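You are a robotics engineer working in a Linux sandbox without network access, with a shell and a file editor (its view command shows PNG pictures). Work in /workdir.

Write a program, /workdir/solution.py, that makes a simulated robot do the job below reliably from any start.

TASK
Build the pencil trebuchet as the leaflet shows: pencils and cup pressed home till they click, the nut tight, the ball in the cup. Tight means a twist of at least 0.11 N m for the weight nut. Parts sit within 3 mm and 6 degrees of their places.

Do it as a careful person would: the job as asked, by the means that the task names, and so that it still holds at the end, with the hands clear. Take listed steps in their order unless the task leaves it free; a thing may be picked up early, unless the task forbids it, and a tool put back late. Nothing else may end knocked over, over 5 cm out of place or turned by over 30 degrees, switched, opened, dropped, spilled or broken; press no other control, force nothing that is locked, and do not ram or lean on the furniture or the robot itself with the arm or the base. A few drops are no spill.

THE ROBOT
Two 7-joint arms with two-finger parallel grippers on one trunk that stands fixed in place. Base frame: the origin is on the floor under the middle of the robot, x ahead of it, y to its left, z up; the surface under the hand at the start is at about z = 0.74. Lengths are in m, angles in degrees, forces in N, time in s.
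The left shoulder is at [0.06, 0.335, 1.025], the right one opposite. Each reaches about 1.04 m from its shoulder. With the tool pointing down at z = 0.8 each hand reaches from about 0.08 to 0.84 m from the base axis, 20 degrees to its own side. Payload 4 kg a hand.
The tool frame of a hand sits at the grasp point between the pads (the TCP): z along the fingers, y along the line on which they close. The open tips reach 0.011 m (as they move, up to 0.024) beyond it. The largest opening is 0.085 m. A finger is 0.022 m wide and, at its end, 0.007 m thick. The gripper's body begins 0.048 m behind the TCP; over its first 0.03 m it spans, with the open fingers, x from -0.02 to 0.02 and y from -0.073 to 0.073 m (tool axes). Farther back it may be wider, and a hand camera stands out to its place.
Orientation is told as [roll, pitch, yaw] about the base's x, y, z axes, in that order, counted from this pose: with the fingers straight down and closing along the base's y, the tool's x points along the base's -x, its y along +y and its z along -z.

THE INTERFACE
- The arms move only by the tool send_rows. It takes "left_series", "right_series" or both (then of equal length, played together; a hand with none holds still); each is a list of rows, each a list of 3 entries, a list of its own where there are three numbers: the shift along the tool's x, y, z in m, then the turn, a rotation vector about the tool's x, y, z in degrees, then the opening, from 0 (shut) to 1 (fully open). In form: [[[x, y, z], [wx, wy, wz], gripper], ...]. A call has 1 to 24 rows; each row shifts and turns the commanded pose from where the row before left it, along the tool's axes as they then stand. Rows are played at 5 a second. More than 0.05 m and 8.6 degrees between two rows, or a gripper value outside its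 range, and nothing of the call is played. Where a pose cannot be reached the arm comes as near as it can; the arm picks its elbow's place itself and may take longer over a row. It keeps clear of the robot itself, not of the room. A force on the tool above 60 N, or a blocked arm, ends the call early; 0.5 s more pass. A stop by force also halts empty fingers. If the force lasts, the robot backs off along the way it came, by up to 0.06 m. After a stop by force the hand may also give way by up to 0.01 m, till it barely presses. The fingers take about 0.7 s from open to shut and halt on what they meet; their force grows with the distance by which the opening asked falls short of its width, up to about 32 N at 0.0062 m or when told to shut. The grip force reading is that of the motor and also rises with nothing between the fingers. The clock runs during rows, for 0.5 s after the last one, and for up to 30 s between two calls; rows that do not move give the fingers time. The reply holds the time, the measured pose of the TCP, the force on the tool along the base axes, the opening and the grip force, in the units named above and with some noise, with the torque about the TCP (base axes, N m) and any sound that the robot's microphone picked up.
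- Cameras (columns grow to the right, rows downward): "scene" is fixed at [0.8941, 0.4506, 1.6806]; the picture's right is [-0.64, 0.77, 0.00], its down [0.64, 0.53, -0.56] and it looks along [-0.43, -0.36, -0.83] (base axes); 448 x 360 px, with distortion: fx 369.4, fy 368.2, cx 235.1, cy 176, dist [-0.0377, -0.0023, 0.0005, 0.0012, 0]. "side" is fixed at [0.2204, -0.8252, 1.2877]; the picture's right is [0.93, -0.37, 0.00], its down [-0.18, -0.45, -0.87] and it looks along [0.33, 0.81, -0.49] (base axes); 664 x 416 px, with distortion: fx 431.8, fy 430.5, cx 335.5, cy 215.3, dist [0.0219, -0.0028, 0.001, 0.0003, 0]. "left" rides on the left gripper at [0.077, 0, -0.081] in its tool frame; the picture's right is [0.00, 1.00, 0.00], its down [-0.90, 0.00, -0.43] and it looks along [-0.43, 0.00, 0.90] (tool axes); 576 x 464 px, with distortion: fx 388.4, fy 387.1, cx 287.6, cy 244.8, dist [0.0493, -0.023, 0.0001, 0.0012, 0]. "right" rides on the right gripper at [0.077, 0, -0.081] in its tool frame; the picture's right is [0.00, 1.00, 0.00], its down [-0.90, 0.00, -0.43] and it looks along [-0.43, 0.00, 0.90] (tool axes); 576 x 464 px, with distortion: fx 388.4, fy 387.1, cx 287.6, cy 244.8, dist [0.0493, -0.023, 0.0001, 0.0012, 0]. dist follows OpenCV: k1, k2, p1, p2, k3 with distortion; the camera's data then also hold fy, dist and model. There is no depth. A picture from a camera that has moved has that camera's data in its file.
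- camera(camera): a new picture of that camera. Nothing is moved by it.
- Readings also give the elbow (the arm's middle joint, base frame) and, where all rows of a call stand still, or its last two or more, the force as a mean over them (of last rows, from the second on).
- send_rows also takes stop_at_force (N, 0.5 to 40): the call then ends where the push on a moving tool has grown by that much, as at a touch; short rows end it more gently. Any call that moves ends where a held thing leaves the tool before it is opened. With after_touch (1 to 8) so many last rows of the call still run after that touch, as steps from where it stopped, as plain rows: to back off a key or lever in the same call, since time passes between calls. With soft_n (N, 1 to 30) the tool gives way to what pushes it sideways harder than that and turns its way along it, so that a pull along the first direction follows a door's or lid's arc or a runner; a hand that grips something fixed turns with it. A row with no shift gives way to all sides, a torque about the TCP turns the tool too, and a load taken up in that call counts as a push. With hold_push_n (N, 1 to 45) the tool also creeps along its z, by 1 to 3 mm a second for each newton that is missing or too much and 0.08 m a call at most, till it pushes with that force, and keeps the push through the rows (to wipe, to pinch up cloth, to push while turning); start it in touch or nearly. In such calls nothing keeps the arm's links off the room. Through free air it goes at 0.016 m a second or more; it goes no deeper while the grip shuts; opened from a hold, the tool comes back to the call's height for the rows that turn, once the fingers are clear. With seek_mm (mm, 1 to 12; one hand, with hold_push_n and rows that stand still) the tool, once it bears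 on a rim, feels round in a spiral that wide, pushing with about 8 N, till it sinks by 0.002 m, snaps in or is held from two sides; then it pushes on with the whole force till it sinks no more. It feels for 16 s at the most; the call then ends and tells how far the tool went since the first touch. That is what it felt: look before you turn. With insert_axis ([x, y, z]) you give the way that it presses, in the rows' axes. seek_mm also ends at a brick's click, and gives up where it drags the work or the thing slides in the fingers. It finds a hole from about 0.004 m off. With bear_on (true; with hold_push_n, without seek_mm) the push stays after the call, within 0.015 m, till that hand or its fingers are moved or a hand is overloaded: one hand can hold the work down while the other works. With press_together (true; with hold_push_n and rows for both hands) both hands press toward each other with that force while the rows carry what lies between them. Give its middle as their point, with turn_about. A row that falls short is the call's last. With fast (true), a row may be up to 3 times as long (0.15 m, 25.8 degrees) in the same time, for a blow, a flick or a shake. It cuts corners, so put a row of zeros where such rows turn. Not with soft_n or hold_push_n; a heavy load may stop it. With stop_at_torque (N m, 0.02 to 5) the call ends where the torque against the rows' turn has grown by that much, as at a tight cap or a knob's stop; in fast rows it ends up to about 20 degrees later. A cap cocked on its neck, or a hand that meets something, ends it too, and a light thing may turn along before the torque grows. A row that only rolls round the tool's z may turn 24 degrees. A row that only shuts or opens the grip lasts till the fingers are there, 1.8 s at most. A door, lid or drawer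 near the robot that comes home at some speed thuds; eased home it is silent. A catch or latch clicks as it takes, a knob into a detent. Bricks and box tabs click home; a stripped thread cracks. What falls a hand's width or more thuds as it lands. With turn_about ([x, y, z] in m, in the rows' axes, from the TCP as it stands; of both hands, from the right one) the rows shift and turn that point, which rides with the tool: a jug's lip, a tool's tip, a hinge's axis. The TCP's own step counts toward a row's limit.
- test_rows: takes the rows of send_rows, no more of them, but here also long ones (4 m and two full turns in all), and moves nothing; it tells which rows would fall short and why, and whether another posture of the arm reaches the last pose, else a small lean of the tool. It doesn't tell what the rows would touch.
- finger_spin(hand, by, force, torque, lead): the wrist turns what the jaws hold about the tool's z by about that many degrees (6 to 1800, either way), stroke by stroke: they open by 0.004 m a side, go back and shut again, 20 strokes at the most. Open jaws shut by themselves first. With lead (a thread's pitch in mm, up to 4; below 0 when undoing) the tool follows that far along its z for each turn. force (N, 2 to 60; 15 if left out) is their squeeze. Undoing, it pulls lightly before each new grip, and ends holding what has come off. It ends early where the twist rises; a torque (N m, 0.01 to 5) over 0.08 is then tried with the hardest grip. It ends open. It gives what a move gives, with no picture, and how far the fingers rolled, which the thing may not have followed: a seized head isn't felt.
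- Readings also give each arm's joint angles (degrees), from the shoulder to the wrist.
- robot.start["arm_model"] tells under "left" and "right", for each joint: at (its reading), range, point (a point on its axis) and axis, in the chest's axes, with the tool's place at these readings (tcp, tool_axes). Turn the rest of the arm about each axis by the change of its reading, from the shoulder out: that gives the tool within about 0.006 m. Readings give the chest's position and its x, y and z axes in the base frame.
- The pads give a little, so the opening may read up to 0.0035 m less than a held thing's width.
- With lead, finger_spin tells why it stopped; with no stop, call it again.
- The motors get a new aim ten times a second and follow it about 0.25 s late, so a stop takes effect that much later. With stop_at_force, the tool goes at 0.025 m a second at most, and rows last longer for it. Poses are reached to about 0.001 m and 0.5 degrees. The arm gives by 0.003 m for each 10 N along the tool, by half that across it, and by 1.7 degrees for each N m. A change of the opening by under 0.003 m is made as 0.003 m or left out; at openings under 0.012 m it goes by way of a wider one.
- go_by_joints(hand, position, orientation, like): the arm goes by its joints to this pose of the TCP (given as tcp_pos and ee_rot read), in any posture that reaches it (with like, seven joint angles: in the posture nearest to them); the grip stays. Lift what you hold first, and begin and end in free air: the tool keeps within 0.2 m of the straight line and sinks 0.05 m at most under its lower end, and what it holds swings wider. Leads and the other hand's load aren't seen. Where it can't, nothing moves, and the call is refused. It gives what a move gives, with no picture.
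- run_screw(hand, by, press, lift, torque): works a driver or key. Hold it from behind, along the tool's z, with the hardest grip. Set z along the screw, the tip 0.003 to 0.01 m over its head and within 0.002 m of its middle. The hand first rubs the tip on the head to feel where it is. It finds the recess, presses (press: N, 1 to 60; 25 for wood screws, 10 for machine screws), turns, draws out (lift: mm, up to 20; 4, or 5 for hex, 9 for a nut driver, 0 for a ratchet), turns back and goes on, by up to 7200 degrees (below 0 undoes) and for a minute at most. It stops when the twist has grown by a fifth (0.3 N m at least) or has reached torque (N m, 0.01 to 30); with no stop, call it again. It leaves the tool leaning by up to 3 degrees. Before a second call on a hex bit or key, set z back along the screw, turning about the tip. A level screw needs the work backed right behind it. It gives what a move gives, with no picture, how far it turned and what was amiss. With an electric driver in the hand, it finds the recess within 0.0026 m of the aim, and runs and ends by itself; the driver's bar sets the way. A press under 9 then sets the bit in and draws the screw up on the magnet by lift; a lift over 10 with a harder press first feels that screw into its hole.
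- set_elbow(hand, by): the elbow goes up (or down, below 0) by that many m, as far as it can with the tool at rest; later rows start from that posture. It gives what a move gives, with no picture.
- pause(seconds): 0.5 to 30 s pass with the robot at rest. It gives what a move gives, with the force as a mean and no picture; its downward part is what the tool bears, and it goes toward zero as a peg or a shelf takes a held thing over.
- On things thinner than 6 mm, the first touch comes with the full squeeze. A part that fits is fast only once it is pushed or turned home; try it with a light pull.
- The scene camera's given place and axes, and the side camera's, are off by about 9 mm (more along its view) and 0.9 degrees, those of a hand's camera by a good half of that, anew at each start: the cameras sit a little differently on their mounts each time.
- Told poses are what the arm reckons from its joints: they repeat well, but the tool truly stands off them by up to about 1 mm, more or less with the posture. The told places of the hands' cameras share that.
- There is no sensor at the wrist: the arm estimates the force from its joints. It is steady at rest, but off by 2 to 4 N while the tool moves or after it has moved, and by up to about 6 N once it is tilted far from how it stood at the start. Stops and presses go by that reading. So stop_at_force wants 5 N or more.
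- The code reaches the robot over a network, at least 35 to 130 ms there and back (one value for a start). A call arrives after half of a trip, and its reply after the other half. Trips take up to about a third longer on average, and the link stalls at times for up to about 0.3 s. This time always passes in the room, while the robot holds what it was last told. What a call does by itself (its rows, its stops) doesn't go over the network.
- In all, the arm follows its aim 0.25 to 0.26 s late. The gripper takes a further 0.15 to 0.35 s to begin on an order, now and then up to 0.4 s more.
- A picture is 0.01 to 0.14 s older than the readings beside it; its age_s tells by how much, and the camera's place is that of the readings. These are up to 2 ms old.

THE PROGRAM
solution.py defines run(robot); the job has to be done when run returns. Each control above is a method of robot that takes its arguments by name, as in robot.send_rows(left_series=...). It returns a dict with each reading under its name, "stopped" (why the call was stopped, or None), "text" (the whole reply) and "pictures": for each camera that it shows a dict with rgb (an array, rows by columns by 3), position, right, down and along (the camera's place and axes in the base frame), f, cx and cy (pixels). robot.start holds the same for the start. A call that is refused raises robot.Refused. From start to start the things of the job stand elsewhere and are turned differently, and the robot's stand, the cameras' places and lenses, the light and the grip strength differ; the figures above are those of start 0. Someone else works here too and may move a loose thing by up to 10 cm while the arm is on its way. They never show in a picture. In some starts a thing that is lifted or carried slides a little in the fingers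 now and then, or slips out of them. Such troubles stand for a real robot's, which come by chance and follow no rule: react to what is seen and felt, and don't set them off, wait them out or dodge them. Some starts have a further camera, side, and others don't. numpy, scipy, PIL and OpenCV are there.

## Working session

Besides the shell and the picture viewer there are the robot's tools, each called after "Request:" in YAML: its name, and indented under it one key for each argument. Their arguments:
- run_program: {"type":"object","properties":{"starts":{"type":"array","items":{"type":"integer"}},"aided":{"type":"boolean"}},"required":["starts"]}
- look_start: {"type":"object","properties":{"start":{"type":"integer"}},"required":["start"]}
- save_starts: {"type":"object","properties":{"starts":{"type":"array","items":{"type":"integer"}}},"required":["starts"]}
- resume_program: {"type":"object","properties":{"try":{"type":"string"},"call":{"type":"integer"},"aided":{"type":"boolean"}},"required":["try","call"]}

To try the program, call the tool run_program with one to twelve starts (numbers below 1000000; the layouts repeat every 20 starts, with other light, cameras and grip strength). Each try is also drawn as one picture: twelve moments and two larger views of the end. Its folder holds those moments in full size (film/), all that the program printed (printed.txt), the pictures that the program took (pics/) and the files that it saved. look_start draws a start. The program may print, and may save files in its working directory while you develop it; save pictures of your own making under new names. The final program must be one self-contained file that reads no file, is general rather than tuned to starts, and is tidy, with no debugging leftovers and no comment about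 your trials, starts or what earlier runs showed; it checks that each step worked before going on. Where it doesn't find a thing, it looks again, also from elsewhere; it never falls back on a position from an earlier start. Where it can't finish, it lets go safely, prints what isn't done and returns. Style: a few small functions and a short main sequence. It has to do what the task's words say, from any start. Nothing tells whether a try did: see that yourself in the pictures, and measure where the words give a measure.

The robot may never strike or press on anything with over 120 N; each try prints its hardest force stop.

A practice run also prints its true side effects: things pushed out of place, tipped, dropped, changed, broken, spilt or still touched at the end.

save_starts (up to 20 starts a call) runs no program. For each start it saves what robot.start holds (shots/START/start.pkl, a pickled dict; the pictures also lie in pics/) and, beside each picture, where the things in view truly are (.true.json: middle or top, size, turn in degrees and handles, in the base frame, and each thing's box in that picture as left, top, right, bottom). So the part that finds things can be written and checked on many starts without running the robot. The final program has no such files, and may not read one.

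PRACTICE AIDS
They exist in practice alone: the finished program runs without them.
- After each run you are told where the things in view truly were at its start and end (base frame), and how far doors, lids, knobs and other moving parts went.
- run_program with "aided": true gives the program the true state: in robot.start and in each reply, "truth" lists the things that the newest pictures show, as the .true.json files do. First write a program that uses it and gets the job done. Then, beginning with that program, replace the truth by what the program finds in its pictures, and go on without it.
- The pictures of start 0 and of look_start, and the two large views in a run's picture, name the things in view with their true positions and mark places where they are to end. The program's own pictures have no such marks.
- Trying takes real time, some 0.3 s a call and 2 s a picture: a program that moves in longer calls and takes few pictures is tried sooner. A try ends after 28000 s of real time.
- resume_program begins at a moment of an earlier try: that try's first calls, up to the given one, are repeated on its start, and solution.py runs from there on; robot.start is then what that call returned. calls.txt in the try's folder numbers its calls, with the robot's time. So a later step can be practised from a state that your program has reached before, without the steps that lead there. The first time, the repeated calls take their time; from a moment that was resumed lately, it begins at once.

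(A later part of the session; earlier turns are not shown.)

```bash
cd /workdir; cat src/c_vision.py src/d_find.py
```

```text
# ---------------------------------------------------------------- seeing

LENS = turn(Y, -25.4) @ turn(Z, 90)
MOUNT = at(77, 0, -81) @ LENS


def unseen(covers, points, eye):
    """Which of the points are hidden from the eye by these things."""
    return np.any([thing.shape.hides(apply(inv(thing.pose), points), apply(inv(thing.pose), eye), 0.6) for thing in covers], 0)


class View:
    """One picture of a hand camera, with its lens distortion taken out."""

    def __init__(self, picture, hand):
        self.f, self.centre = np.array([picture['f'], picture['fy']]), np.array([picture['cx'], picture['cy']])
        K = np.array([[self.f[0], 0, self.centre[0]], [0, self.f[1], self.centre[1]], [0, 0, 1]])
        self.size = np.array(picture['rgb'].shape[1::-1])
        maps = cv2.initUndistortRectifyMap(K, np.array(picture['dist'], float), None, K, tuple(self.size), cv2.CV_32F)
        self.rgb = cv2.remap(np.array(picture['rgb'], np.uint8), *maps, cv2.INTER_CUBIC, borderMode=cv2.BORDER_REPLICATE)
        self.hand, self.tool = hand, hand.pose
        self.fingers, self.covers = Thing('hand', hand.pose, fingers(hand.width)), []

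    @property
    def pose(self):
        return self.tool @ self.hand.mount

    def pixels(self, seen):
        return seen[..., :2] / np.maximum(seen[..., 2:], 1.0) * self.f + self.centre

    def project(self, points):
        return self.pixels(apply(inv(self.pose), points))

    def on_level(self, uv, z):
        T = self.pose
        rays = np.c_[(uv - self.centre) / self.f, np.ones(len(uv))] @ T[:3, :3].T
        return T[:3, 3] + rays * ((z - T[2, 3]) / rays[:, 2])[:, None]

    def shows(self, points):
        """Which of these points lie in the picture, with no finger or other cover before them."""
        uv = self.project(points)
        shown = ((uv > 9) & (uv < self.size - 10)).all(1)
        shown[shown] = ~unseen([self.fingers] + self.covers, points[shown], self.pose[:3, 3])
        return shown

    def outline(self, shape, T):
        """The edge points that a shape would show, their pixels and their normals in the picture."""
        edges = shape.contour((inv(T) @ self.pose)[:3, 3])
        edges = edges[self.shows(apply(T, edges[:, 0]))]
        uv = self.project(apply(T, edges[:, 0]))
        along = unit(self.project(apply(T, edges[:, 0] + 0.1 * edges[:, 1])) - uv)
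        return edges[:, 0], uv, along[:, ::-1] * [1, -1]

    def match(self, shape, T, reach):
        """Looks across the outline for the picture's edges: points, found pixels, normals and weights."""
        points, uv, normals = self.outline(shape, T)
        if not len(points):
            return points, uv, normals, np.zeros(0)
        steps = np.arange(-reach - 2, reach + 2.1, 0.5)
        along = normals[:, None, ::-1] * [1, -1]
        line, image = uv[:, None] + steps[:, None] * normals[:, None], self.rgb.astype(np.float32)
        colour = sum(cv2.remap(image, (line + k * along).astype(np.float32), None, cv2.INTER_CUBIC) for k in (-1, 0, 1))
        colour = cv2.GaussianBlur(colour / 3, (7, 1), 1.3)
        slope = np.linalg.norm(colour[:, 2:] - colour[:, :-2], axis=2)
        before, here, after, steps = slope[:, :-2], slope[:, 1:-1], slope[:, 2:], steps[2:-2]
        peak = (here >= before) & (here > after)
        best = np.arange(len(uv)), np.argmax(peak * np.sqrt(here) * np.exp(-0.5 * (steps / reach) ** 2), 1)
        a, b, c = before[best], here[best], after[best]
        offset = steps[best[1]] + 0.25 * np.clip((a - c) / (a - 2 * b + c - 1e-6), -1, 1)
        return points, uv + offset[:, None] * normals, normals, np.clip((b - 2) / 8, 0, 1) * peak[best]

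    def coloured(self, kind):
        hue, saturation, value = cv2.split(cv2.cvtColor((self.rgb * self.hand.balance).astype(np.float32), cv2.COLOR_RGB2HSV))
        h0, h1, s0, s1 = COLOURS[kind]
        return ((hue - h0) % 360 <= h1 - h0) & (saturation >= s0 / 100) & (saturation <= s1 / 100) & (value > 30)

    def colour_share(self, kind, T, which=slice(2)):
        """Which share of the inside of some of a part's solids has its colour in the picture."""
        points = apply(T, np.vstack([s.corners * k + s.corners.mean(0) * (1 - k) for s in SHAPES[kind].solids[which] for k in (0.4, 0.75)]))
        u, v = self.project(points[self.shows(points)]).round().astype(int).T
        return self.coloured(kind)[v, u].sum() / (len(u) + 1)

    @lru_cache(6)
    def grain(self, blur):
        """The picture's edges as complex numbers of twice their direction, so that their sign drops out."""
        image = cv2.GaussianBlur(self.rgb.astype(np.float32), (0, 0), 0.6 + 0.3 * blur)
        g = cv2.Sobel(image, -1, 1, 0, scale=1 / 8) + 1j * cv2.Sobel(image, -1, 0, 1, scale=1 / 8)
        g = (g * g).sum(2)
        g = np.pad(g / (np.abs(g) + 25), 1)
        return cv2.GaussianBlur(g.real, (0, 0), 0.7 * blur) + 1j * cv2.GaussianBlur(g.imag, (0, 0), 0.7 * blur)

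    def scan(self, blur, shape, T, offsets, count=60):
        """How well the outline meets the picture's edges when the shape is shifted by each offset."""
        edges = shape.contour((inv(T) @ self.pose)[:3, 3])
        edges = edges[np.linspace(0, len(edges) - 1, count).astype(int)]
        M = inv(self.pose)
        seen = apply(M @ T, edges[:, 0])
        along = unit(self.pixels(apply(M @ T, edges[:, 0] + edges[:, 1])) - self.pixels(seen)) @ [1, -1j]
        uv = self.pixels(seen.astype(np.float32) + (offsets @ M[:3, :3].T).astype(np.float32)[:, None])
        u, v = np.clip(uv + 1.5, 0, self.size + 1).astype(int).transpose(2, 0, 1)
        return -(self.grain(blur)[v, u] @ along ** 2).real / count


def grid(half_x, half_y, step):
    x, y = np.meshgrid(np.arange(-half_x, half_x + 0.1, step), np.arange(-half_y, half_y + 0.1, step))
    return np.c_[x.ravel(), y.ravel(), np.zeros(x.size)]


def fit(model, spread, reaches=(6, 4, 3, 2, 2)):
    """Finds the values x, within about their spread, for which model(x), a list of (view, shape, pose),
    lies on the pictures' edges. Also tells which share of the outlines then meets an edge."""
    spread = np.array(spread, float)
    x, eye = np.zeros(len(spread)), np.eye(len(spread))
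    for reach in reaches:
        matches = [view.match(shape, T, reach) for view, shape, T in model(x * spread)]
        weights = np.concatenate([m[3] for m in matches])

        def misfit(values):
            return np.concatenate([np.sum((view.project(apply(T, points)) - uv) * normals, 1)
                                   for (view, _, T), (points, uv, normals, _) in zip(model(values * spread), matches)])

        r = misfit(x)
        J = np.stack([(misfit(x + 1e-4 * e) - r) / 1e-4 for e in eye], 1)
        step = 0 * x
        for _ in range(6):
            w = 0.25 * weights / (1 + ((r + J @ step) / (0.3 * reach)) ** 2)
            step = -np.linalg.solve(J.T * w @ J + eye, J.T * w @ r + x)
        x += step
    return x * spread, np.sum(weights * np.exp(-(r + J @ step) ** 2)) / (len(r) + 5)


def refine(views, shape, T, spread, reaches=(6, 4, 3, 2, 2)):
    """A better pose for a shape, with its spread given along and about the base axes, and the fit's merit."""
    def moved(x):
        return shift(T[:3, 3]) @ nudge(x) @ shift(-T[:3, 3]) @ T

    x, merit = fit(lambda x: [(view, shape, moved(x)) for view in views], spread, reaches)
    return moved(x), merit


def locate(view, things, spread, search=6, axes=SAME):
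    """The small move that puts these things onto the picture, and its merit. The spread holds along the given axes."""
    pivot = shift(np.mean([thing.middle for thing in things], 0) - axes[:3, 3]) @ axes
    offsets = grid(search, search, max(0.5, search / 16)) @ axes[:3, :3].T
    scores = sum(view.scan(1, thing.shape, thing.pose, offsets) for thing in things) / len(things)
    start = shift(offsets[np.argmax(scores - 0.05 * (np.linalg.norm(offsets, axis=1) / search) ** 2)]) @ pivot

    def move(x):
        return start @ nudge(x) @ inv(pivot)

    x, merit = fit(lambda x: [(view, thing.shape, move(x) @ thing.pose) for thing in things], spread, (4, 3, 2, 2))
    return move(x), merit


def follow(view, thing, drops, spread, axes=SAME):
    """Like locate, for a thing that may also have slid down by one of the drops."""
    found = []
    for drop in drops:
        move, merit = locate(view, [Thing(thing.kind, at(z=-drop) @ thing.pose)], spread, 1, axes)
        move = move @ at(z=-drop)
        off = apply(move, thing.middle) - thing.middle
        found.append((merit - 0.06 * np.linalg.norm(off[:2]) - 0.04 * (abs(off[2]) > 1.5), move, merit))
    return max(found, key=lambda f: f[0])[1:]


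def dark_spots(view):
    grey = cv2.GaussianBlur(view.rgb.astype(np.float32).sum(2), (0, 0), 0.8)
    around = cv2.morphologyEx(grey, cv2.MORPH_CLOSE, np.ones((31, 31), np.uint8))
    _, _, stats, centres = cv2.connectedComponentsWithStats((grey < 0.6 * around).astype(np.uint8))
    w, h, area = stats[:, 2:].T
    return centres[(area > 12) & (area < 700) & (area > 0.55 * w * h) & (w < 2 * h) & (h < 2 * w)]


def tip(width):
    """How far the finger tips reach beyond the TCP."""
    return np.sqrt(57.15 ** 2 - (width / 2 - 5.5) ** 2) - 32.55


def fingers(width):
    w, t = width / 2, tip(width)
    parts = [(-11, 11, w, w + 7.5, t - 38, t), (-11, 11, w + 7, w + 14, t - 60, t - 5), (-17, 17, w + 2, 75, -70, t - 38)]
    return Shape([box(*part, side) for part in parts for side in turn(Z, [0, 180])])


def find_base(view):
    """The base's pose from its four dark holes, or None."""
    spots = view.on_level(dark_spots(view), TABLE + 22)
    gaps = np.linalg.norm(spots[:, None] - spots, axis=2)
    best = (0.3, None)
    for a, b in zip(*np.nonzero(abs(gaps - 48) < 4)):
        T = shift(spots[a]) @ turn(Z, np.degrees(np.arctan2(*(spots[b] - spots[a])[1::-1]))) @ shift(-HOLES[0])
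        if np.linalg.norm(apply(T, HOLES)[:, None] - spots, axis=2).min(1).max() < 7:
            T, merit = refine([view], SHAPES['base'], T, [4, 4, 8, 0.7, 0.7, 3], (4, 3, 2))
            socket = refine([view], Shape([], [rim(14.6, SOCKET)]), T, [1, 1, 1, 0.1, 0.1, 0.1], (3, 2))[1]
            best = max(best, (min(merit, socket), T), key=lambda found: found[0])
    return best[1]


def calibrate(hand, views, base):
    """Sets the hand's camera mount from views of the base's holes, and returns the base's pose."""
    sightings, expected = [], sum(view.shows(apply(base, HOLES)).sum() for view in views)
    for view in views:
        spots = dark_spots(view)
        gaps = np.linalg.norm(apply(base, HOLES)[:, None] - view.on_level(spots, base[2, 3]), axis=2)
        if len(spots):
            sightings += [(view, HOLES[i] - Z, spots[gap.argmin()]) for i, gap in enumerate(gaps) if gap.min() < 22]

    def level(x):
        return flat(base) @ nudge(np.r_[x[6:9], 0, 0, x[9]])

    def misfit(x):
        hand.mount = MOUNT @ nudge(x[:6])
        return np.concatenate([x[:6] / [20, 20, 20, 1.5, 1.5, 1.5]] + [view.project(apply(level(x), hole)) - uv for view, hole, uv in sightings])

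    x = least_squares(misfit, np.zeros(10), loss='soft_l1', f_scale=0.5).x
    met = np.linalg.norm(misfit(x)[6:].reshape(-1, 2), axis=1) < 2
    if met.sum() < max(18, 0.8 * expected, len(met) - 3):
        hand.mount = MOUNT
        raise Trouble("the views of the base's holes do not agree")
    wood = apply(base, grid(100, 60, 10))
    pixels = [view.rgb[v, u] for view in views for u, v in view.project(wood[view.shows(wood)]).astype(int)]
    hand.balance = np.array([210, 200, 165]) / np.median(pixels, 0)
    return level(x)


def flat(T):
    """The pose, set level."""
    return shift(T[:3, 3]) @ turn(Z, np.degrees(np.arctan2(T[1, 0], T[0, 0])))


def find_fixture(views, shape, guess, half_x, half_y):
    """Searches round a guess for a tray or the leaflet."""
    middle = apply(guess, shape.middle * [1, 1, 0])
    views = sorted(views, key=lambda view: np.linalg.norm(view.project(middle) - view.centre))[:4]
    offsets, poses = grid(half_x, half_y, 5), guess @ turn(Z, np.arange(-30, 31, 2))
    scores = sum(np.array([view.scan(3, shape, T, offsets) for T in poses]) for view in views)
    i, j = np.unravel_index(scores.argmax(), scores.shape)
    return refine(views, shape, shift(offsets[j]) @ poses[i], [4, 4, 0.1, 0.1, 0.1, 2], (8, 5, 3, 2))


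class Heights:
    """The top of whatever stands on the table, on a 1 mm grid, widened by several margins."""
    CORNER, SIZE = np.array([100, -720]), (900, 1500)

    def __init__(self, things, wall):
        top = np.full(self.SIZE, TABLE, np.float32)
        top[:, int(wall - self.CORNER[1]):] = 2000
        for thing in things:
            for solid in thing.shape.solids:
                corners = apply(thing.pose, solid.corners)[:, :2] - self.CORNER
                (i0, j0), (i1, j1) = np.clip([corners.min(0), corners.max(0) + 2], 0, self.SIZE).astype(int)
                x, y = np.ogrid[i0:i1, j0:j1]
                a, b, c, d = (solid.planes @ inv(thing.pose)).T[:, :, None, None]
                z = -(a * (x + self.CORNER[0]) + b * (y + self.CORNER[1]) + d - 0.4) / np.where(abs(c) < 1e-6, 1e-6, c)
                high, low = np.where(c > -1e-6, z, 9e3).min(0), np.where(c > -1e-6, 0, z).max(0)
                top[i0:i1, j0:j1] = np.maximum(top[i0:i1, j0:j1], np.where(low <= high, high - 0.4, 0))
        self.maps = {0: top}

    def under(self, points, margin=0):
        if margin not in self.maps:
            diamond = cv2.dilate(self.maps[0], cv2.getStructuringElement(cv2.MORPH_CROSS, (3, 3)), iterations=margin // 2)
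            self.maps[margin] = cv2.dilate(diamond, None, iterations=margin - margin // 2)
        i, j = (np.clip(points[..., k] - self.CORNER[k] + 0.5, 0, self.SIZE[k] - 1).astype(int) for k in (0, 1))
        return self.maps[margin][i, j]

    def gap(self, points, margin):
        """The least height of the points over the map."""
        return (points[..., 2] - self.under(points, margin)).min(-1)


def clues(view, kind):
    """Pixels at which a part of this kind may be."""
    mask = view.coloured(kind).astype(np.uint8)
    if kind in ('weight', 'brace'):
        spots = dark_spots(view)
        u, v = spots.astype(int).T
        return spots[cv2.blur(255 * mask, (21, 21))[v, u] > 110]
    mask = cv2.morphologyEx(mask, cv2.MORPH_OPEN, np.ones((3, 3), np.uint8))
    _, _, stats, centres = cv2.connectedComponentsWithStats(mask)
    area = stats[1:, 4] * ((view.pose[2, 3] - TABLE) / view.f[0]) ** 2
    return centres[1:][(area > 100) & (area < 5000)]


def resting_poses(views, kind, spot, ground, count):
    """The few poses in which a part that rests near the spot would best explain the pictures."""
    shape, found = SHAPES[kind], []
    offsets = grid(6 + shape.radius / 2.5, 6 + shape.radius / 2.5, 1.5 + shape.radius / 80)
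    blurs = [1.5 if np.linalg.norm(view.pose[:3, 3] - spot) > 300 else 3 for view in views]
    for rest in RESTS[kind]:
        T = shift(spot) @ rest @ shift(-shape.middle)
        offsets[:, 2] -= ground.gap(apply(T, shape.points[::3]) + offsets[:, None], 0)
        scores = sum(view.scan(blur, shape, T, offsets) for view, blur in zip(views, blurs))
        found.append((scores.max() + 0.04 * len(views) * (rest[2, 2] > 0.99), shift(offsets[scores.argmax()]) @ T))
    return [T for _, T in sorted(found, key=lambda f: -f[0])[:count]]


def recognise(views, kind, poses):
    """The best fit that comes of these poses, and its merit. Colour counts too: it tells a pencil's ends apart,
    and a dark hole tells the nut from the cup."""
    shape = SHAPES[kind]
    T, merit = max((refine(views, shape, T, [3, 3, 4, 9, 9, 6], (6, 4, 3, 2, 2)) for T in poses), key=lambda f: f[1])
    if kind == 'pencil':
        T = min(T, T @ at(z=174.2) @ FLIP[1], key=lambda T: sum(view.colour_share(kind, T, slice(1, 3)) for view in views))
    T, merit = refine(views, shape, T, [3, 3, 4, 9, 9, 6], (3, 2, 2))
    if kind in ('nut', 'cup'):
        middle = apply(T, shape.middle)
        pierced = any((np.linalg.norm(view.on_level(dark_spots(view), middle[2] + 6) - middle, axis=1) < 9).any() for view in views)
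        merit *= 1.15 if pierced == (kind == 'nut') else 0.7
    return T, merit * min(1, 1.8 * max(view.colour_share(kind, T) for view in views))


def settled(views, shape, T, ground):
    """Pictures tell height and slope poorly, so a part that nearly rests on the ground is taken to do so."""
    middle, points, rest = shift(apply(T, shape.middle)), shape.points[::len(shape.points) // 300 + 1], T
    for tilts in (grid(8, 8, 1), grid(1, 1, 0.2)):
        poses = middle @ turn(tilts) @ inv(middle) @ rest
        gaps = ground.gap(apply(poses, points), 0)
        best = np.argmax(gaps - 0.01 * np.linalg.norm(tilts, axis=1))
        rest = poses[best]
    rest = at(z=-gaps[best]) @ rest
    if abs(apply(rest, points) - apply(T, points)).max() > 1.5 + shape.radius / 18:
        return T
    return refine(views, shape, rest, [2, 2, 0.1, 0.1, 0.1, 3], (6, 4, 3, 2))[0]
```

```bash
cd /workdir; cat dev/lg.sh dev/tr.sh dev/t_plan.py dev/ed.py; ls runs | tail -15; for r in runs/043*; do echo $r; cat $r/printed.txt; done
```

```text
#!/bin/bash
# lg.sh run [from-step] : compact log
awk -v s="===== step ${2:-0} " 'index($0,s){p=1} p' /workdir/runs/$1*/log.txt | grep -v -E "loose|^ " | sed -E 's/ q\[[^]]*\]//; s/stopped in row ([0-9]+) \([a-z]+ hand\): /STOP\1 /' | cut -c1-${W:-260} | grep -v -E "${HIDE:-\] send [lr][0-9]+ \[.*\| $}"
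#!/bin/bash
# tr.sh run pattern before after
HIDE=xxx W=${W:-200} ./lg.sh $1 | grep -v -E "set_|\] test" | grep -B${3:-6} -A${4:-1} -m${5:-1} "TROUBLE.*$2"; echo
"""t_plan.py run ck : plan for the step offline"""
from off import *
import sys,time
S=allsrc(); np.set_printoptions(suppress=True,precision=1,linewidth=200)
def load(run,i):
    d=pickle.load(open(glob.glob(f'/workdir/runs/{run}*/ck{i:02d}.pkl')[0],'rb')); cell=object.__new__(S.Cell); cell.hands=[]
    for hd in d['hands']:
        h=object.__new__(S.Hand); h.__dict__.update(hd); h.part=None; h.ready,h.shunned=False,[]; cell.hands.append(h)
    cell.hands=cell.left,cell.right=tuple(cell.hands); cell.lost=None
    cell.fixtures={k:S.Thing(k,T) for k,T in d['fixtures']}; cell.loose=[S.Thing(*t) for t in d['loose']]; cell.built=[S.Thing(*t) for t in d['built']]
    return cell
def slant(T): return round(float(S.angle(T[:3,2],-S.Z)))
def pick(cell,hand,part,grasp,width):
    T=part.pose@grasp; cell.loose.remove(part); hand.part,hand.held,hand.width=part,S.inv(grasp),width
    out.append(f"{hand.name[0]}{slant(T)}({hand.strain(T):.1f})" + (f"@{part.middle[:2].round()}" if slant(T)>20 or hand.strain(T)>.6 else ''))
def put_down(cell,hand,goal):
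    T=goal@S.inv(hand.held); p=hand.part; p.pose=goal; hand.part=None; cell.loose.append(p); out.append(f">{slant(T)}({hand.strain(T):.1f}){p.middle[:2].round()}t{S.angle(goal[:3,2],S.Z):.0f}")
S.pick,S.put_down=pick,put_down; S.Cell.room_for=lambda c,h:c.heights()
def nosearch(*a): raise S.Trouble('missing')
S.search=nosearch
def play(cell,i0):
    global out
    for step in S.STEPS[i0:]:
        out=[]; t=time.time()
        try:
            h=S.fetch(cell,step); g=S.best_turn(cell,h,S.at(z=step.short)@S.place_of(cell,step)); T=g@S.inv(h.held); out.append(f">>{slant(T)}({h.strain(T):.1f})"); h.part=None
            odd=len(out)>2 or '@' in out[0] or h.strain(T)>.6
        except S.Trouble as e: out.append('!!! '+str(e)); odd=True
        cell.built.append(S.Thing(step.kind,S.place_of(cell,step)))
        if odd: print('  ',step.kind,*out,f'{time.time()-t:.0f}s')
    arm=cell.work('arm')[0]; w=S.ways_to_take(cell.hands,arm,S.grasps(S.HOLDS['arm'],(0,-15,15)),cell.heights(arm)); print('   centre',[(round(c,1),h.name,g[:3,3].round().tolist()) for c,h,g,_ in w[:1]])
if __name__=='__main__':
    for run in sys.argv[1:]: print(run); play(load(run,0),0)
def sub(p, *pairs):
    p='/workdir/'+p; s=open(p).read()
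    for a,b in zip(pairs[::2],pairs[1::2]):
        assert s.count(a)==1,(p,a,s.count(a)); s=s.replace(a,b)
    open(p,'w').write(s)
def span(p, a, b, new):
    p='/workdir/'+p; s=open(p).read(); i=s.index(a); j=s.index(b,i) if b else len(s)
    open(p,'w').write(s[:i]+new+s[j:])
041_start80
041_start84
041_start86
041_start87
041_start88
041_start89
042_start1002
042_start1009
042_start1015
042_start1016
043_start1002
043_start1009
043_start1013
043_start1015
043_start1019
runs/043_start1002
Try 1 to fit the pencil: dropped on purpose.
Try 2 to fit the pencil: the fingers missed the pencil.
Try 3 to fit the pencil: the fingers missed the pencil.
Try 1 to fit the pencil: dropped on purpose.
Try 2 to fit the pencil: the pencil is not where it was.
Try 3 to fit the pencil: the pencil did not click.
Try 4 to fit the pencil: the pencil did not click.
Try 5 to fit the pencil: the pencil is not where it was.
Try 6 to fit the pencil: the pencil is not where it was.
Try 7 to fit the pencil: the pencil is not where it was.
Try 8 to fit the pencil: the pencil needs another grasp.
Try 9 to fit the pencil: the pencil is not where it was.
The trebuchet is built.
step 3 calls 794 t 1237.1 cpu 214
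runs/043_start1009
Try 1 to fit the pencil: dropped on purpose.
Try 2 to fit the pencil: the pencil did not go in.
Try 3 to fit the pencil: the pencil did not go in.
Try 4 to fit the pencil: the left arm has no way to where it should go.
Try 5 to fit the pencil: the left arm has no way to where it should go.
Try 6 to fit the pencil: the pencil did not go in.
Try 1 to fit the pencil: dropped on purpose.
Try 2 to fit the pencil: the fingers missed the pencil.
Try 3 to fit the pencil: the pencil is not where it was.
Try 4 to fit the pencil: the fingers missed the pencil.
Try 5 to fit the pencil: the left arm has no way to where it should go.
Try 6 to fit the pencil: the fingers missed the pencil.
Try 7 to fit the pencil: the fingers missed the pencil.
The trebuchet is built.
step 3 calls 823 t 1157.8 cpu 196
runs/043_start1013
Try 1 to fit the pencil: dropped on purpose.
Try 1 to fit the pencil: the pencil cannot be reached.
Try 2 to fit the pencil: the pencil cannot be reached.
Try 3 to fit the pencil: the pencil cannot be reached.
Try 4 to fit the pencil: the pencil cannot be reached.
Try 5 to fit the pencil: the pencil cannot be reached.
Try 6 to fit the pencil: the pencil cannot be reached.
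Try 7 to fit the pencil: the pencil cannot be reached.
Try 8 to fit the pencil: the pencil cannot be reached.
Try 9 to fit the pencil: the pencil cannot be reached.
Try 10 to fit the pencil: the pencil cannot be reached.
Try 11 to fit the pencil: the pencil cannot be reached.
Try 12 to fit the pencil: the pencil cannot be reached.
Not done: fit the pencil.
step 3 calls 400 t 642.2 cpu 175
runs/043_start1015
Try 1 to fit the pencil: dropped on purpose.
Try 1 to fit the pencil: dropped on purpose.
The trebuchet is built.
step 3 calls 371 t 529.9 cpu 115
runs/043_start1019
Try 1 to fit the pencil: dropped on purpose.
Try 1 to fit the pencil: dropped on purpose.
Try 2 to fit the pencil: the pencil did not go in.
Try 3 to fit the pencil: the pencil did not go in.
Try 4 to fit the pencil: the right arm has no way to where it should go.
Try 5 to fit the pencil: the right arm has no way to where it should go.
Try 6 to fit the pencil: the right arm has no way to where it should go.
Try 7 to fit the pencil: the right arm has no way to where it should go.
Try 8 to fit the pencil: the right arm has no way to where it should go.
Try 9 to fit the pencil: the right arm has no way to where it should go.
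Try 10 to fit the pencil: the right arm has no way to where it should go.
Try 11 to fit the pencil: the right arm has no way to where it should go.
Try 12 to fit the pencil: the right arm has no way to where it should go.
Not done: fit the pencil.
step 3 calls 408 t 599.8 cpu 125
```

```bash
cd /workdir; grep -E "examine|=====|TROUBLE|drops" runs/043_start1013/log.txt | head -20; echo; grep -E "examine|=====|TROUBLE|drops" runs/043_start1002/log.txt | head -60; ls runs/043_start1013 | grep -v -E "^(v|o)0" 
```

```text
[0] ===== step -1 find the parts cpu 1
[0] drops [1, 3]
[117] ===== step 0 fit the pencil cpu 73
[147] ===== step 1 fit the pencil cpu 75
[161] TROUBLE dropped on purpose
[162] TROUBLE a part slipped in the fingers
[163] TROUBLE a part slipped in the fingers
[164] TROUBLE a part slipped in the fingers
[165] TROUBLE a part slipped in the fingers
[166] TROUBLE a part slipped in the fingers
[186] examine pencil True [590.8 119. 743.6] z-axis [-1.3 -100. -0.1]
[219] ===== step 2 fit the pencil cpu 89
[252] ===== step 3 fit the pencil cpu 91
[252] TROUBLE the pencil cannot be reached
[266] examine pencil True [590.3 119.1 743.5] z-axis [-0.6 -100. 0. ]
[266] TROUBLE the pencil cannot be reached
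[279] examine pencil True [591.3 119.2 743.4] z-axis [-2.1 -100. -0.1]
[279] TROUBLE the pencil cannot be reached
[292] examine pencil True [589.9 119.1 743.6] z-axis [-0.2 -100. 0.1]
[292] TROUBLE the pencil cannot be reached

[0] ===== step -1 find the parts cpu 1
[1] drops [1, 3]
[114] ===== step 0 fit the pencil cpu 61
[142] ===== step 1 fit the pencil cpu 64
[156] TROUBLE dropped on purpose
[157] TROUBLE a part slipped in the fingers
[158] TROUBLE a part slipped in the fingers
[159] TROUBLE a part slipped in the fingers
[160] TROUBLE a part slipped in the fingers
[161] TROUBLE a part slipped in the fingers
[181] examine pencil True [464.3 93.7 765.9] z-axis [-25.9 -96.6 0.1]
[201] TROUBLE the fingers missed the pencil
[218] examine pencil True [466.4 97.2 765.8] z-axis [-26.3 -96.5 0.1]
[242] TROUBLE the fingers missed the pencil
[259] examine pencil True [466.5 101.9 765.8] z-axis [-23.8 -97.1 0. ]
[295] ===== step 2 fit the pencil cpu 94
[330] ===== step 3 fit the pencil cpu 96
[344] TROUBLE dropped on purpose
[345] TROUBLE a part slipped in the fingers
[346] TROUBLE a part slipped in the fingers
[347] TROUBLE a part slipped in the fingers
[348] TROUBLE a part slipped in the fingers
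[349] TROUBLE a part slipped in the fingers
[369] examine pencil False [469.6 229.7 763.8] z-axis [-19.4 -98.1 -2.4]
[390] examine pencil True [462.1 229.1 754.2] z-axis [-26.1 -96.5 1.4]
[395] TROUBLE the pencil is not where it was
[408] examine pencil False [462.1 229.1 754.2] z-axis [-26.1 -96.5 1.4]
[425] examine pencil True [464.6 227.9 759.3] z-axis [-22.3 -97.2 7.3]
[461] examine pencil True [353.7 509.2 743.7] z-axis [100. -1.4 0.1]
[497] TROUBLE the pencil did not click
[543] TROUBLE the pencil did not click
[574] examine pencil False [459.2 -5.8 845.6] z-axis [0.1 0. 100. ]
[593] examine pencil True [507.3 81.7 768. ] z-axis [53.5 84.5 2.7]
[597] TROUBLE the pencil is not where it was
[627] examine pencil False [507.3 81.7 768. ] z-axis [53.5 84.5 2.7]
[644] examine pencil True [507.3 83. 769.5] z-axis [52.2 85.2 3.5]
[648] TROUBLE the pencil is not where it was
[679] examine pencil True [507.7 81.2 770.7] z-axis [53.5 84.4 2. ]
[685] TROUBLE the pencil is not where it was
[716] examine pencil True [508. 81. 772.1] z-axis [53.7 84.3 3.7]
[720] TROUBLE the pencil needs another grasp
[724] TROUBLE the pencil is not where it was
[754] examine pencil True [504.6 75.3 773.2] z-axis [53.9 83.7 9. ]
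calls.txt
ck00.pkl
ck01.pkl
ck02.pkl
ck03.pkl
film
film.png
log.txt
pics
printed.txt
solution.py
```

View /workdir/runs/043_start1013/film.png

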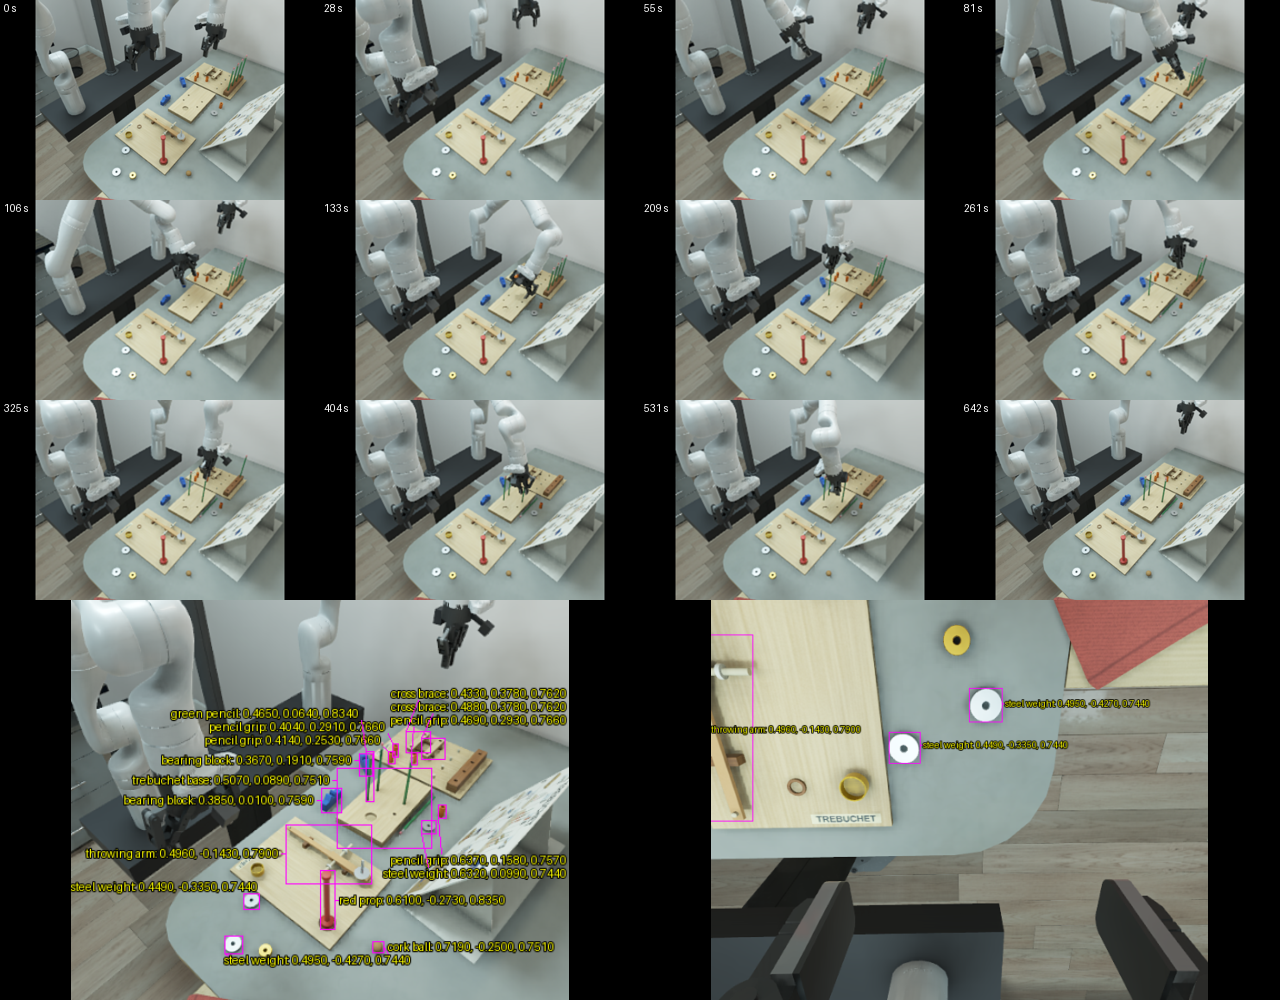

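```bash
cd /workdir; grep "loose" runs/043_start1013/log.txt | cut -c1-400; W=200 dev/lg.sh 043_start1002 3 | grep -v -E "set_|\] test" | sed -n '1,110p' | cut -c1-190
```

```text
[117] loose base [507.1 89.1 751.5] t0; left tray [500.7 347.9 757.2] t0; right tray [500.1 -203.1 751.6] t0; leaflet [787.4 63.1 872.8] t0; pencil [615.6 269.8 837.3] t0; pencil [615.7 321.8 837.3] t0; pencil [615.7 373.8 837.3] t0; pencil [615.7 425.8 837.3] t0; brace [433.7 377.9 762.3] t0; brace [488.7 377.9 762.4] t0; prop [610. -273.1 834.2] t0; arm [496.3 -143.1 789.8] t0; grip [414.6 253.1
[330] ===== step 3 fit the pencil cpu 96
[334] locate 0334_l pencil 1 merit 0.78 at [514.5 375.5 838.1] d [0.5 -0.3 0. ] rot [-0. -0. 0.1]
[339] send l9 force=8 [515.7 375.2 917.2] r[0.2 -0.2 -149.6] F[1.2 1.9 1.4] w15.1 g0.0 | 
[344] paus conds=1 | 
[344] TROUBLE dropped on purpose
[345] TROUBLE a part slipped in the fingers
[346] TROUBLE a part slipped in the fingers
[347] TROUBLE a part slipped in the fingers
[348] TROUBLE a part slipped in the fingers
[349] TROUBLE a part slipped in the fingers
[369] examine pencil False [469.6 229.7 763.8] z-axis [-19.4 -98.1 -2.4]
[390] examine pencil True [462.1 229.1 754.2] z-axis [-26.1 -96.5 1.4]
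[395] locate 0395_l pencil 1 merit 0.35 at [468.9 229.6 754.2] d [6.8 0.5 0. ] rot [-0. 0. -0.1]
[395] TROUBLE the pencil is not where it was
[408] examine pencil False [462.1 229.1 754.2] z-axis [-26.1 -96.5 1.4]
[425] examine pencil True [464.6 227.9 759.3] z-axis [-22.3 -97.2 7.3]
[430] locate 0430_l pencil 1 merit 0.74 at [464.6 227.6 759.2] d [-0. -0.2 -0. ] rot [-0. 0. -0.1]
[435] send l9 force=8 [463.9 190.7 783.7] r[28.1 4.1 76.8] F[-0.3 0.8 0.1] w14.9 g0.2 | 
[436] send l4 force=6 [464.3 190.6 778.5] r[28.1 4.1 76.8] F[-1.2 0.7 1.6] w14.9 g0.0 | 
[443] send l7 force=6 [392. 506.3 764.1] r[-0.2 -0.3 179.2] F[0.3 3.6 1.9] w6.7 g22.1 | 
[444] send l4 force=6 [392.3 506.4 764.2] r[-0.3 -0.2 179.2] F[1. 3.3 1.1] w6.7 g22.7 | STOP4 ; 
[461] examine pencil True [353.7 509.2 743.7] z-axis [100. -1.4 0.1]
[465] locate 0465_l pencil 1 merit 0.59 at [353.7 508.2 743.7] d [-0.1 -1. -0. ] rot [-0. -0. 0.7]
[470] send l9 force=8 [448.3 509.7 768.9] r[3.7 -45. 176.9] F[-1. 2.2 2. ] w14.9 g0.0 | 
[471] send l4 force=6 [448.5 509.9 765.7] r[3.5 -45. 177. ] F[-1.6 1.8 6.4] w14.9 g0.0 | 
[479] follow 0479_l pencil 1 merit 0.57 at [442.2 2.1 856.3] d [0.8 0.2 -0.9] rot [-0.1 -0.5 0. ]
[479] locate 0479_l base 1 merit 0.82 at [414.2 21.4 751.9] d [0.2 -0.9 -0. ] rot [0. 0. 0.]
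[484] send l7 force=6 [461.5 17.6 933.5] r[-0.1 44.8 74.7] F[-0.2 1. 1.9] w7.3 g22.9 | 
[485] send l5 force=6 [462.1 17.2 930.1] r[-0.2 45. 74.6] F[1.1 2.2 5.5] w7.3 g22.4 | 
[497] TROUBLE the pencil did not click
[521] locate 0521_l pencil 1 merit 0.52 at [459.2 -5.8 845.6] d [2.6 -4.3 -0. ] rot [0. -0. -0.]
[526] send l9 force=8 [459.5 -6.4 924.7] r[-0.2 0. 119.9] F[0.7 1.6 0.6] w15.1 g0.1 | 
[532] follow 0532_l pencil 1 merit 0.58 at [442.2 -8.6 861. ] d [-0.1 0.6 0.9] rot [0.4 0.5 -0. ]
[532] locate 0532_l base 1 merit 0.87 at [414.6 22.1 751.9] d [0.4 0.7 0. ] rot [-0. 0. -0.]
[537] send l6 force=6 [459. 0.9 917.6] r[0. 1.2 119.5] F[-1.4 0.1 16. ] w7.3 g22.9 | 
[538] send l7 force=6 [459.6 0.7 909.1] r[0. 1.2 119.5] F[-1.9 0.4 17.3] w7.3 g22.3 | 
[543] TROUBLE the pencil did not click
[574] examine pencil False [459.2 -5.8 845.6] z-axis [0.1 0. 100. ]
[593] examine pencil True [507.3 81.7 768. ] z-axis [53.5 84.5 2.7]
[597] locate 0597_l pencil 1 merit 0.24 at [510.9 82.5 768. ] d [3.6 0.8 0. ] rot [-0. 0. -0.5]
[597] TROUBLE the pencil is not where it was
[627] examine pencil False [507.3 81.7 768. ] z-axis [53.5 84.5 2.7]
[644] examine pencil True [507.3 83. 769.5] z-axis [52.2 85.2 3.5]
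[648] locate 0648_l pencil 1 merit 0.28 at [503.8 78.1 769.5] d [-3.5 -4.9 -0. ] rot [0. -0. 0.5]
[648] TROUBLE the pencil is not where it was
[679] examine pencil True [507.7 81.2 770.7] z-axis [53.5 84.4 2. ]
[685] locate 0685_l pencil 1 merit 0.59 at [507.8 81.3 770.7] d [0.1 0.1 0. ] rot [0. -0. -0.5]
[685] TROUBLE the pencil is not where it was
[716] examine pencil True [508. 81. 772.1] z-axis [53.7 84.3 3.7]
[720] locate 0720_l pencil 1 merit 0.56 at [504.5 73.5 772.1] d [-3.6 -7.5 0. ] rot [0. -0. 0.3]
[720] TROUBLE the pencil needs another grasp
[724] locate 0724_l pencil 1 merit 0.41 at [509.2 69. 772.1] d [4.8 -4.5 0. ] rot [0. -0. -0.2]
[724] TROUBLE the pencil is not where it was
[754] examine pencil True [504.6 75.3 773.2] z-axis [53.9 83.7 9. ]
[758] locate 0758_l pencil 1 merit 0.60 at [507.8 80.2 773.2] d [3.2 4.8 0. ] rot [-0. 0. -0.3]
[763] send l9 force=8 [553.6 146.2 799.7] r[-6. -24.6 -120.5] F[0.3 0.6 2.5] w15.1 g0.0 | 
[764] send l4 force=6 [553.4 145.9 794.9] r[-6. -24.6 -120.5] F[2.3 -0.2 1.9] w15.1 g0.0 | 
[772] follow 0772_l pencil 1 merit 0.48 at [465.4 -9.8 856.9] d [-0.3 -0.4 -1.2] rot [-0. 0.2 0. ]
[772] locate 0772_l base 1 merit 0.86 at [414.3 22.3 751.9] d [-0.3 0.2 0. ] rot [-0. -0. 0.]
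[777] send l7 force=6 [448.2 -13.9 930.1] r[-0.9 60.6 -122.1] F[-0.3 4.5 1. ] w8.1 g22.8 | STOP5 ; 
[780] send l6 force=6 [449. -13.4 919. ] r[-0.8 60.5 -122.1] F[0.3 2.1 1.9] w8.1 g22.5 | 
[781] send l5 force=6 [448.9 -13. 915.3] r[-0.8 60.5 -122. ] F[0.7 2.1 3.5] w8.1 g22.8 | 
[787] send l1 [449.1 -13.3 914.1] r[-0.4 60.8 -121.7] F[1.8 1.6 13.6] w8.1 g22.4 | heard: snap
[792] locate 0792_l base 1 merit 0.84 at [414.5 22.4 752. ] d [0.1 0.1 0.1] rot [0. -0. -0.]
[792] locate 0792_l pencil 1 merit 0.73 at [456.5 -1.2 833.5] d [-0.1 0.4 -0.2] rot [0.1 0.1 -0. ]
```

```bash
cd /workdir/dev; grep -E "^\[(18[6-9]|19[0-9]|20[01]|23[0-9]|24[0-2]|26[4-9]|27[0-4])\]" ../runs/043_start1002/log.txt | grep -v -E "set_|\] test" | sed -E 's/ q\[[^]]*\]//' | cut -c1-170; echo; grep -E "REFUSED" ../runs/043_start1019/log.txt | head -3; echo; grep -E "^\[(47[89]|48[0-9]|49[0-9])\]" ../runs/043_start1002/log.txt | grep -v -E "set_|\] test" | sed -E 's/ q\[[^]]*\]//' | cut -c1-170
```

```text
[186] send l5 [424.8 -20.4 814.1] r[-11. -44.4 82.6] F[-0.5 1.7 1.5] w14.9 g0.0 | 
[187] send l4 [426. -21.9 815.4] r[-10.9 -44.4 82.6] F[-0.3 1.6 2.4] w14.9 g0.0 | 
[188] send l9 force=8 [435.8 1.9 789.6] r[-10.9 -44.4 82.6] F[-1.1 1.3 1.6] w14.9 g0.0 | 
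[189] send l4 force=6 [435.5 1.4 788.5] r[-10.9 -44.4 82.6] F[-1.5 2.3 1.6] w14.9 g0.1 | stopped in row 4 (left hand): ; 
[190] send l1 [435.4 1.5 788.4] r[-10.9 -44.4 82.6] F[-0.4 1.6 0.8] w0.0 g18.8 | 
[191] send l1 [435.5 1.4 788.5] r[-10.9 -44.4 82.6] F[-0.4 1.6 0.6] w0.0 g18.7 | 
[192] send l1 [435.5 1.4 788.6] r[-10.9 -44.4 82.6] F[-0.4 1.6 0.7] w14.9 g0.1 | 
[193] send l1 [435.5 1.4 788.5] r[-10.9 -44.4 82.6] F[-0.6 1.7 0.7] w14.9 g0.1 | 
[194] send l1 [435.5 1.4 788.5] r[-10.9 -44.4 82.6] F[-0.5 1.6 0.8] w0.0 g17.8 | 
[195] send l1 [435.5 1.4 788.6] r[-10.9 -44.4 82.6] F[-0.4 1.7 0.8] w0.0 g18.7 | 
[196] send l1 [435.5 1.4 788.6] r[-10.9 -44.4 82.6] F[-0.5 1.7 0.9] w14.9 g0.1 | 
[197] send l1 [435.5 1.4 788.5] r[-10.9 -44.4 82.6] F[-0.3 1.6 0.8] w14.9 g0.1 | 
[198] send l1 [435.5 1.4 788.6] r[-10.9 -44.4 82.6] F[-0.6 1.6 0.8] w0.0 g18.2 | 
[199] send l1 [435.5 1.4 788.5] r[-10.9 -44.4 82.6] F[-0.6 1.5 0.6] w0.0 g18.9 | 
[200] send l1 [435.5 1.4 788.6] r[-10.9 -44.4 82.6] F[-0.4 1.5 0.8] w14.9 g0.1 | 
[201] send l1 [435.5 1.4 788.5] r[-10.9 -44.4 82.6] F[-0.5 1.7 0.8] w14.9 g0.0 | 
[201] TROUBLE the fingers missed the pencil
[230] send r4 force=6 [442.4 2.9 787.1] r[2.7 -45. 73.1] F[-1.2 -1.9 2.7] w15.1 g0.0 | 
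[231] send r1 [442.3 2.7 787.1] r[2.7 -45. 72.6] F[-0.2 -2.3 0.8] w0.0 g12.4 | 
[232] send r1 [442.4 2.8 787.2] r[2.7 -45. 72.6] F[-0.2 -2.1 1. ] w0.0 g13.1 | 
[233] send r1 [442.4 2.8 787.1] r[2.7 -45. 72.6] F[-0.2 -2.3 0.4] w14.9 g0.1 | 
[234] send r1 [442.4 2.8 787.1] r[2.7 -45. 72.6] F[-0.2 -2.1 0.6] w14.9 g0.1 | 
[235] send r1 [442.4 2.8 787.2] r[2.7 -45. 72.6] F[-0.1 -2.1 0.6] w0.0 g18.3 | 
[236] send r1 [442.4 2.8 787.1] r[2.7 -45. 72.6] F[0. -2.1 0.6] w0.0 g18.5 | 
[237] send r1 [442.4 2.8 787.2] r[2.7 -45. 72.6] F[-0.1 -2.3 0.5] w14.9 g0.1 | 
[238] send r1 [442.4 2.8 787.2] r[2.7 -45. 72.6] F[0. -2.3 0.5] w14.9 g0.1 | 
[239] send r1 [442.4 2.8 787.2] r[2.7 -45. 72.6] F[-0.3 -2. 0.5] w0.0 g18.9 | 
[240] send r1 [442.4 2.8 787.1] r[2.7 -45. 72.6] F[-0.1 -2.1 0.6] w0.0 g18.5 | 
[241] send r1 [442.4 2.8 787.2] r[2.7 -45. 72.6] F[0.1 -2.2 0.8] w14.9 g0.0 | 
[242] send r1 [442.4 2.8 787.1] r[2.7 -45. 72.6] F[0. -2.1 0.6] w14.9 g0.1 | 
[242] TROUBLE the fingers missed the pencil
[266] locate 0266_r pencil 1 merit 0.71 at [466.5 101.7 765.8] d [0. -0.2 0. ] rot [0. -0. -0.2]
[267] send r5 [440.9 1.1 819.1] r[1.3 29.8 -103.1] F[0.2 -1.5 -0.4] w14.9 g0.0 | 
[268] send r4 [440.9 3.4 820.5] r[1.3 29.8 -103.1] F[0.2 -1.5 1.6] w14.9 g0.1 | 
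[269] send r4 [441.5 2.1 821.3] r[1.3 29.8 -103.1] F[0.2 -1.3 1.5] w14.9 g0.1 | 
[270] send r4 [440.9 2.4 819.4] r[1.3 29.8 -103.1] F[0. -2.2 0.6] w14.9 g0.2 | 
[271] send r9 force=8 [445.8 19. 790.8] r[1.3 29.8 -103.1] F[-0.2 -1.9 0.1] w14.9 g0.1 | 
[272] send r4 force=6 [445.6 18.7 788.6] r[1.3 29.8 -103.1] F[0.7 -1.2 1.7] w14.9 g0.0 | stopped in row 4 (right hand): ; 
[273] send r1 [445.5 18.6 788.8] r[1.3 29.8 -103.1] F[0.3 -1. 1.7] w8.1 g22.4 | 
[274] send r1 [445.5 18.6 788.8] r[1.3 29.8 -103.1] F[0.4 -0.9 1.6] w8.1 g22.7 | 

[380] go_by_joints REFUSED it found no way there; nothing moved
[383] go_by_joints REFUSED it found no way there; nothing moved
[386] go_by_joints REFUSED it found no way there; nothing moved

[479] follow 0479_l pencil 1 merit 0.57 at [442.2 2.1 856.3] d [0.8 0.2 -0.9] rot [-0.1 -0.5 0. ]
[479] locate 0479_l base 1 merit 0.82 at [414.2 21.4 751.9] d [0.2 -0.9 -0. ] rot [0. 0. 0.]
[480] send l5 [460.8 18.3 947.4] r[-0.1 44.8 74.7] F[-1.1 1. 1.2] w8.1 g23.0 | 
[481] send l4 [461.2 17.9 948.9] r[-0.1 44.8 74.7] F[0.6 0.2 1.8] w8.1 g23.2 | 
[482] send l4 [460.7 16.9 947.7] r[-0.1 44.8 74.7] F[0. 1.8 1.1] w8.1 g22.6 | 
[483] send l4 [461.6 18. 948.1] r[-0.1 44.8 74.7] F[-2.6 1.5 -0.2] w8.1 g23.0 | 
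[484] send l7 force=6 [461.5 17.6 933.5] r[-0.1 44.8 74.7] F[-0.2 1. 1.9] w7.3 g22.9 | 
[485] send l5 force=6 [462.1 17.2 930.1] r[-0.2 45. 74.6] F[1.1 2.2 5.5] w7.3 g22.4 | 
[486] send l1 [462. 17.4 930. ] r[-0.3 45.1 74.6] F[0.6 2.4 6.8] w7.3 g22.9 | 
[487] send l1 [461.7 17.4 929.9] r[-0.4 45.2 74.5] F[0.9 1.8 8.6] w7.3 g22.6 | 
[488] send l1 [462. 17. 929.9] r[-0.5 45.3 74.4] F[0.9 1.1 10. ] w7.3 g23.1 | 
[489] send l1 [461.8 16.7 929.7] r[-0.4 45.6 74.4] F[1. 1.3 11.5] w7.3 g23.0 | 
[490] send l1 [462.3 16.9 929.4] r[-0.5 45.7 74.3] F[1.3 2. 13.4] w7.3 g23.1 | 
[491] send l1 [462.5 16.2 928.8] r[-0.5 45.7 74.2] F[1.3 1.5 13.6] w7.3 g23.1 | 
[492] send l1 [462. 16.5 927.2] r[-0.5 45.8 74.3] F[0.7 3.4 14. ] w7.3 g22.6 | 
[493] send l1 [461.8 16.6 926.7] r[-0.5 45.8 74.2] F[0.9 2.6 14.6] w7.3 g23.2 | 
[494] send l1 [461.8 16. 924.6] r[-0.5 45.8 74.3] F[1. 2.2 14.3] w7.3 g22.6 | 
[495] send l1 [461.5 16.4 924.1] r[-0.5 45.8 74.2] F[0.7 1.6 14.1] w7.3 g23.0 | 
[496] send l1 [461.9 16.2 923.4] r[-0.5 45.8 74.3] F[0.5 1.6 14.2] w7.3 g22.6 | 
[497] send l1 [461.9 16.6 921.6] r[-0.4 45.8 74.3] F[1.9 2.3 14.2] w7.3 g22.9 | 
[497] TROUBLE the pencil did not click
[498] send l1 [462.1 17. 921.8] r[-0.4 45.8 74.3] F[1.1 2.7 1.1] w17.3 g0.1 | 
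[499] send l1 [462.1 17. 922. ] r[-0.4 45.8 74.3] F[1.2 2.7 1.1] w17.3 g0.1 | 
```

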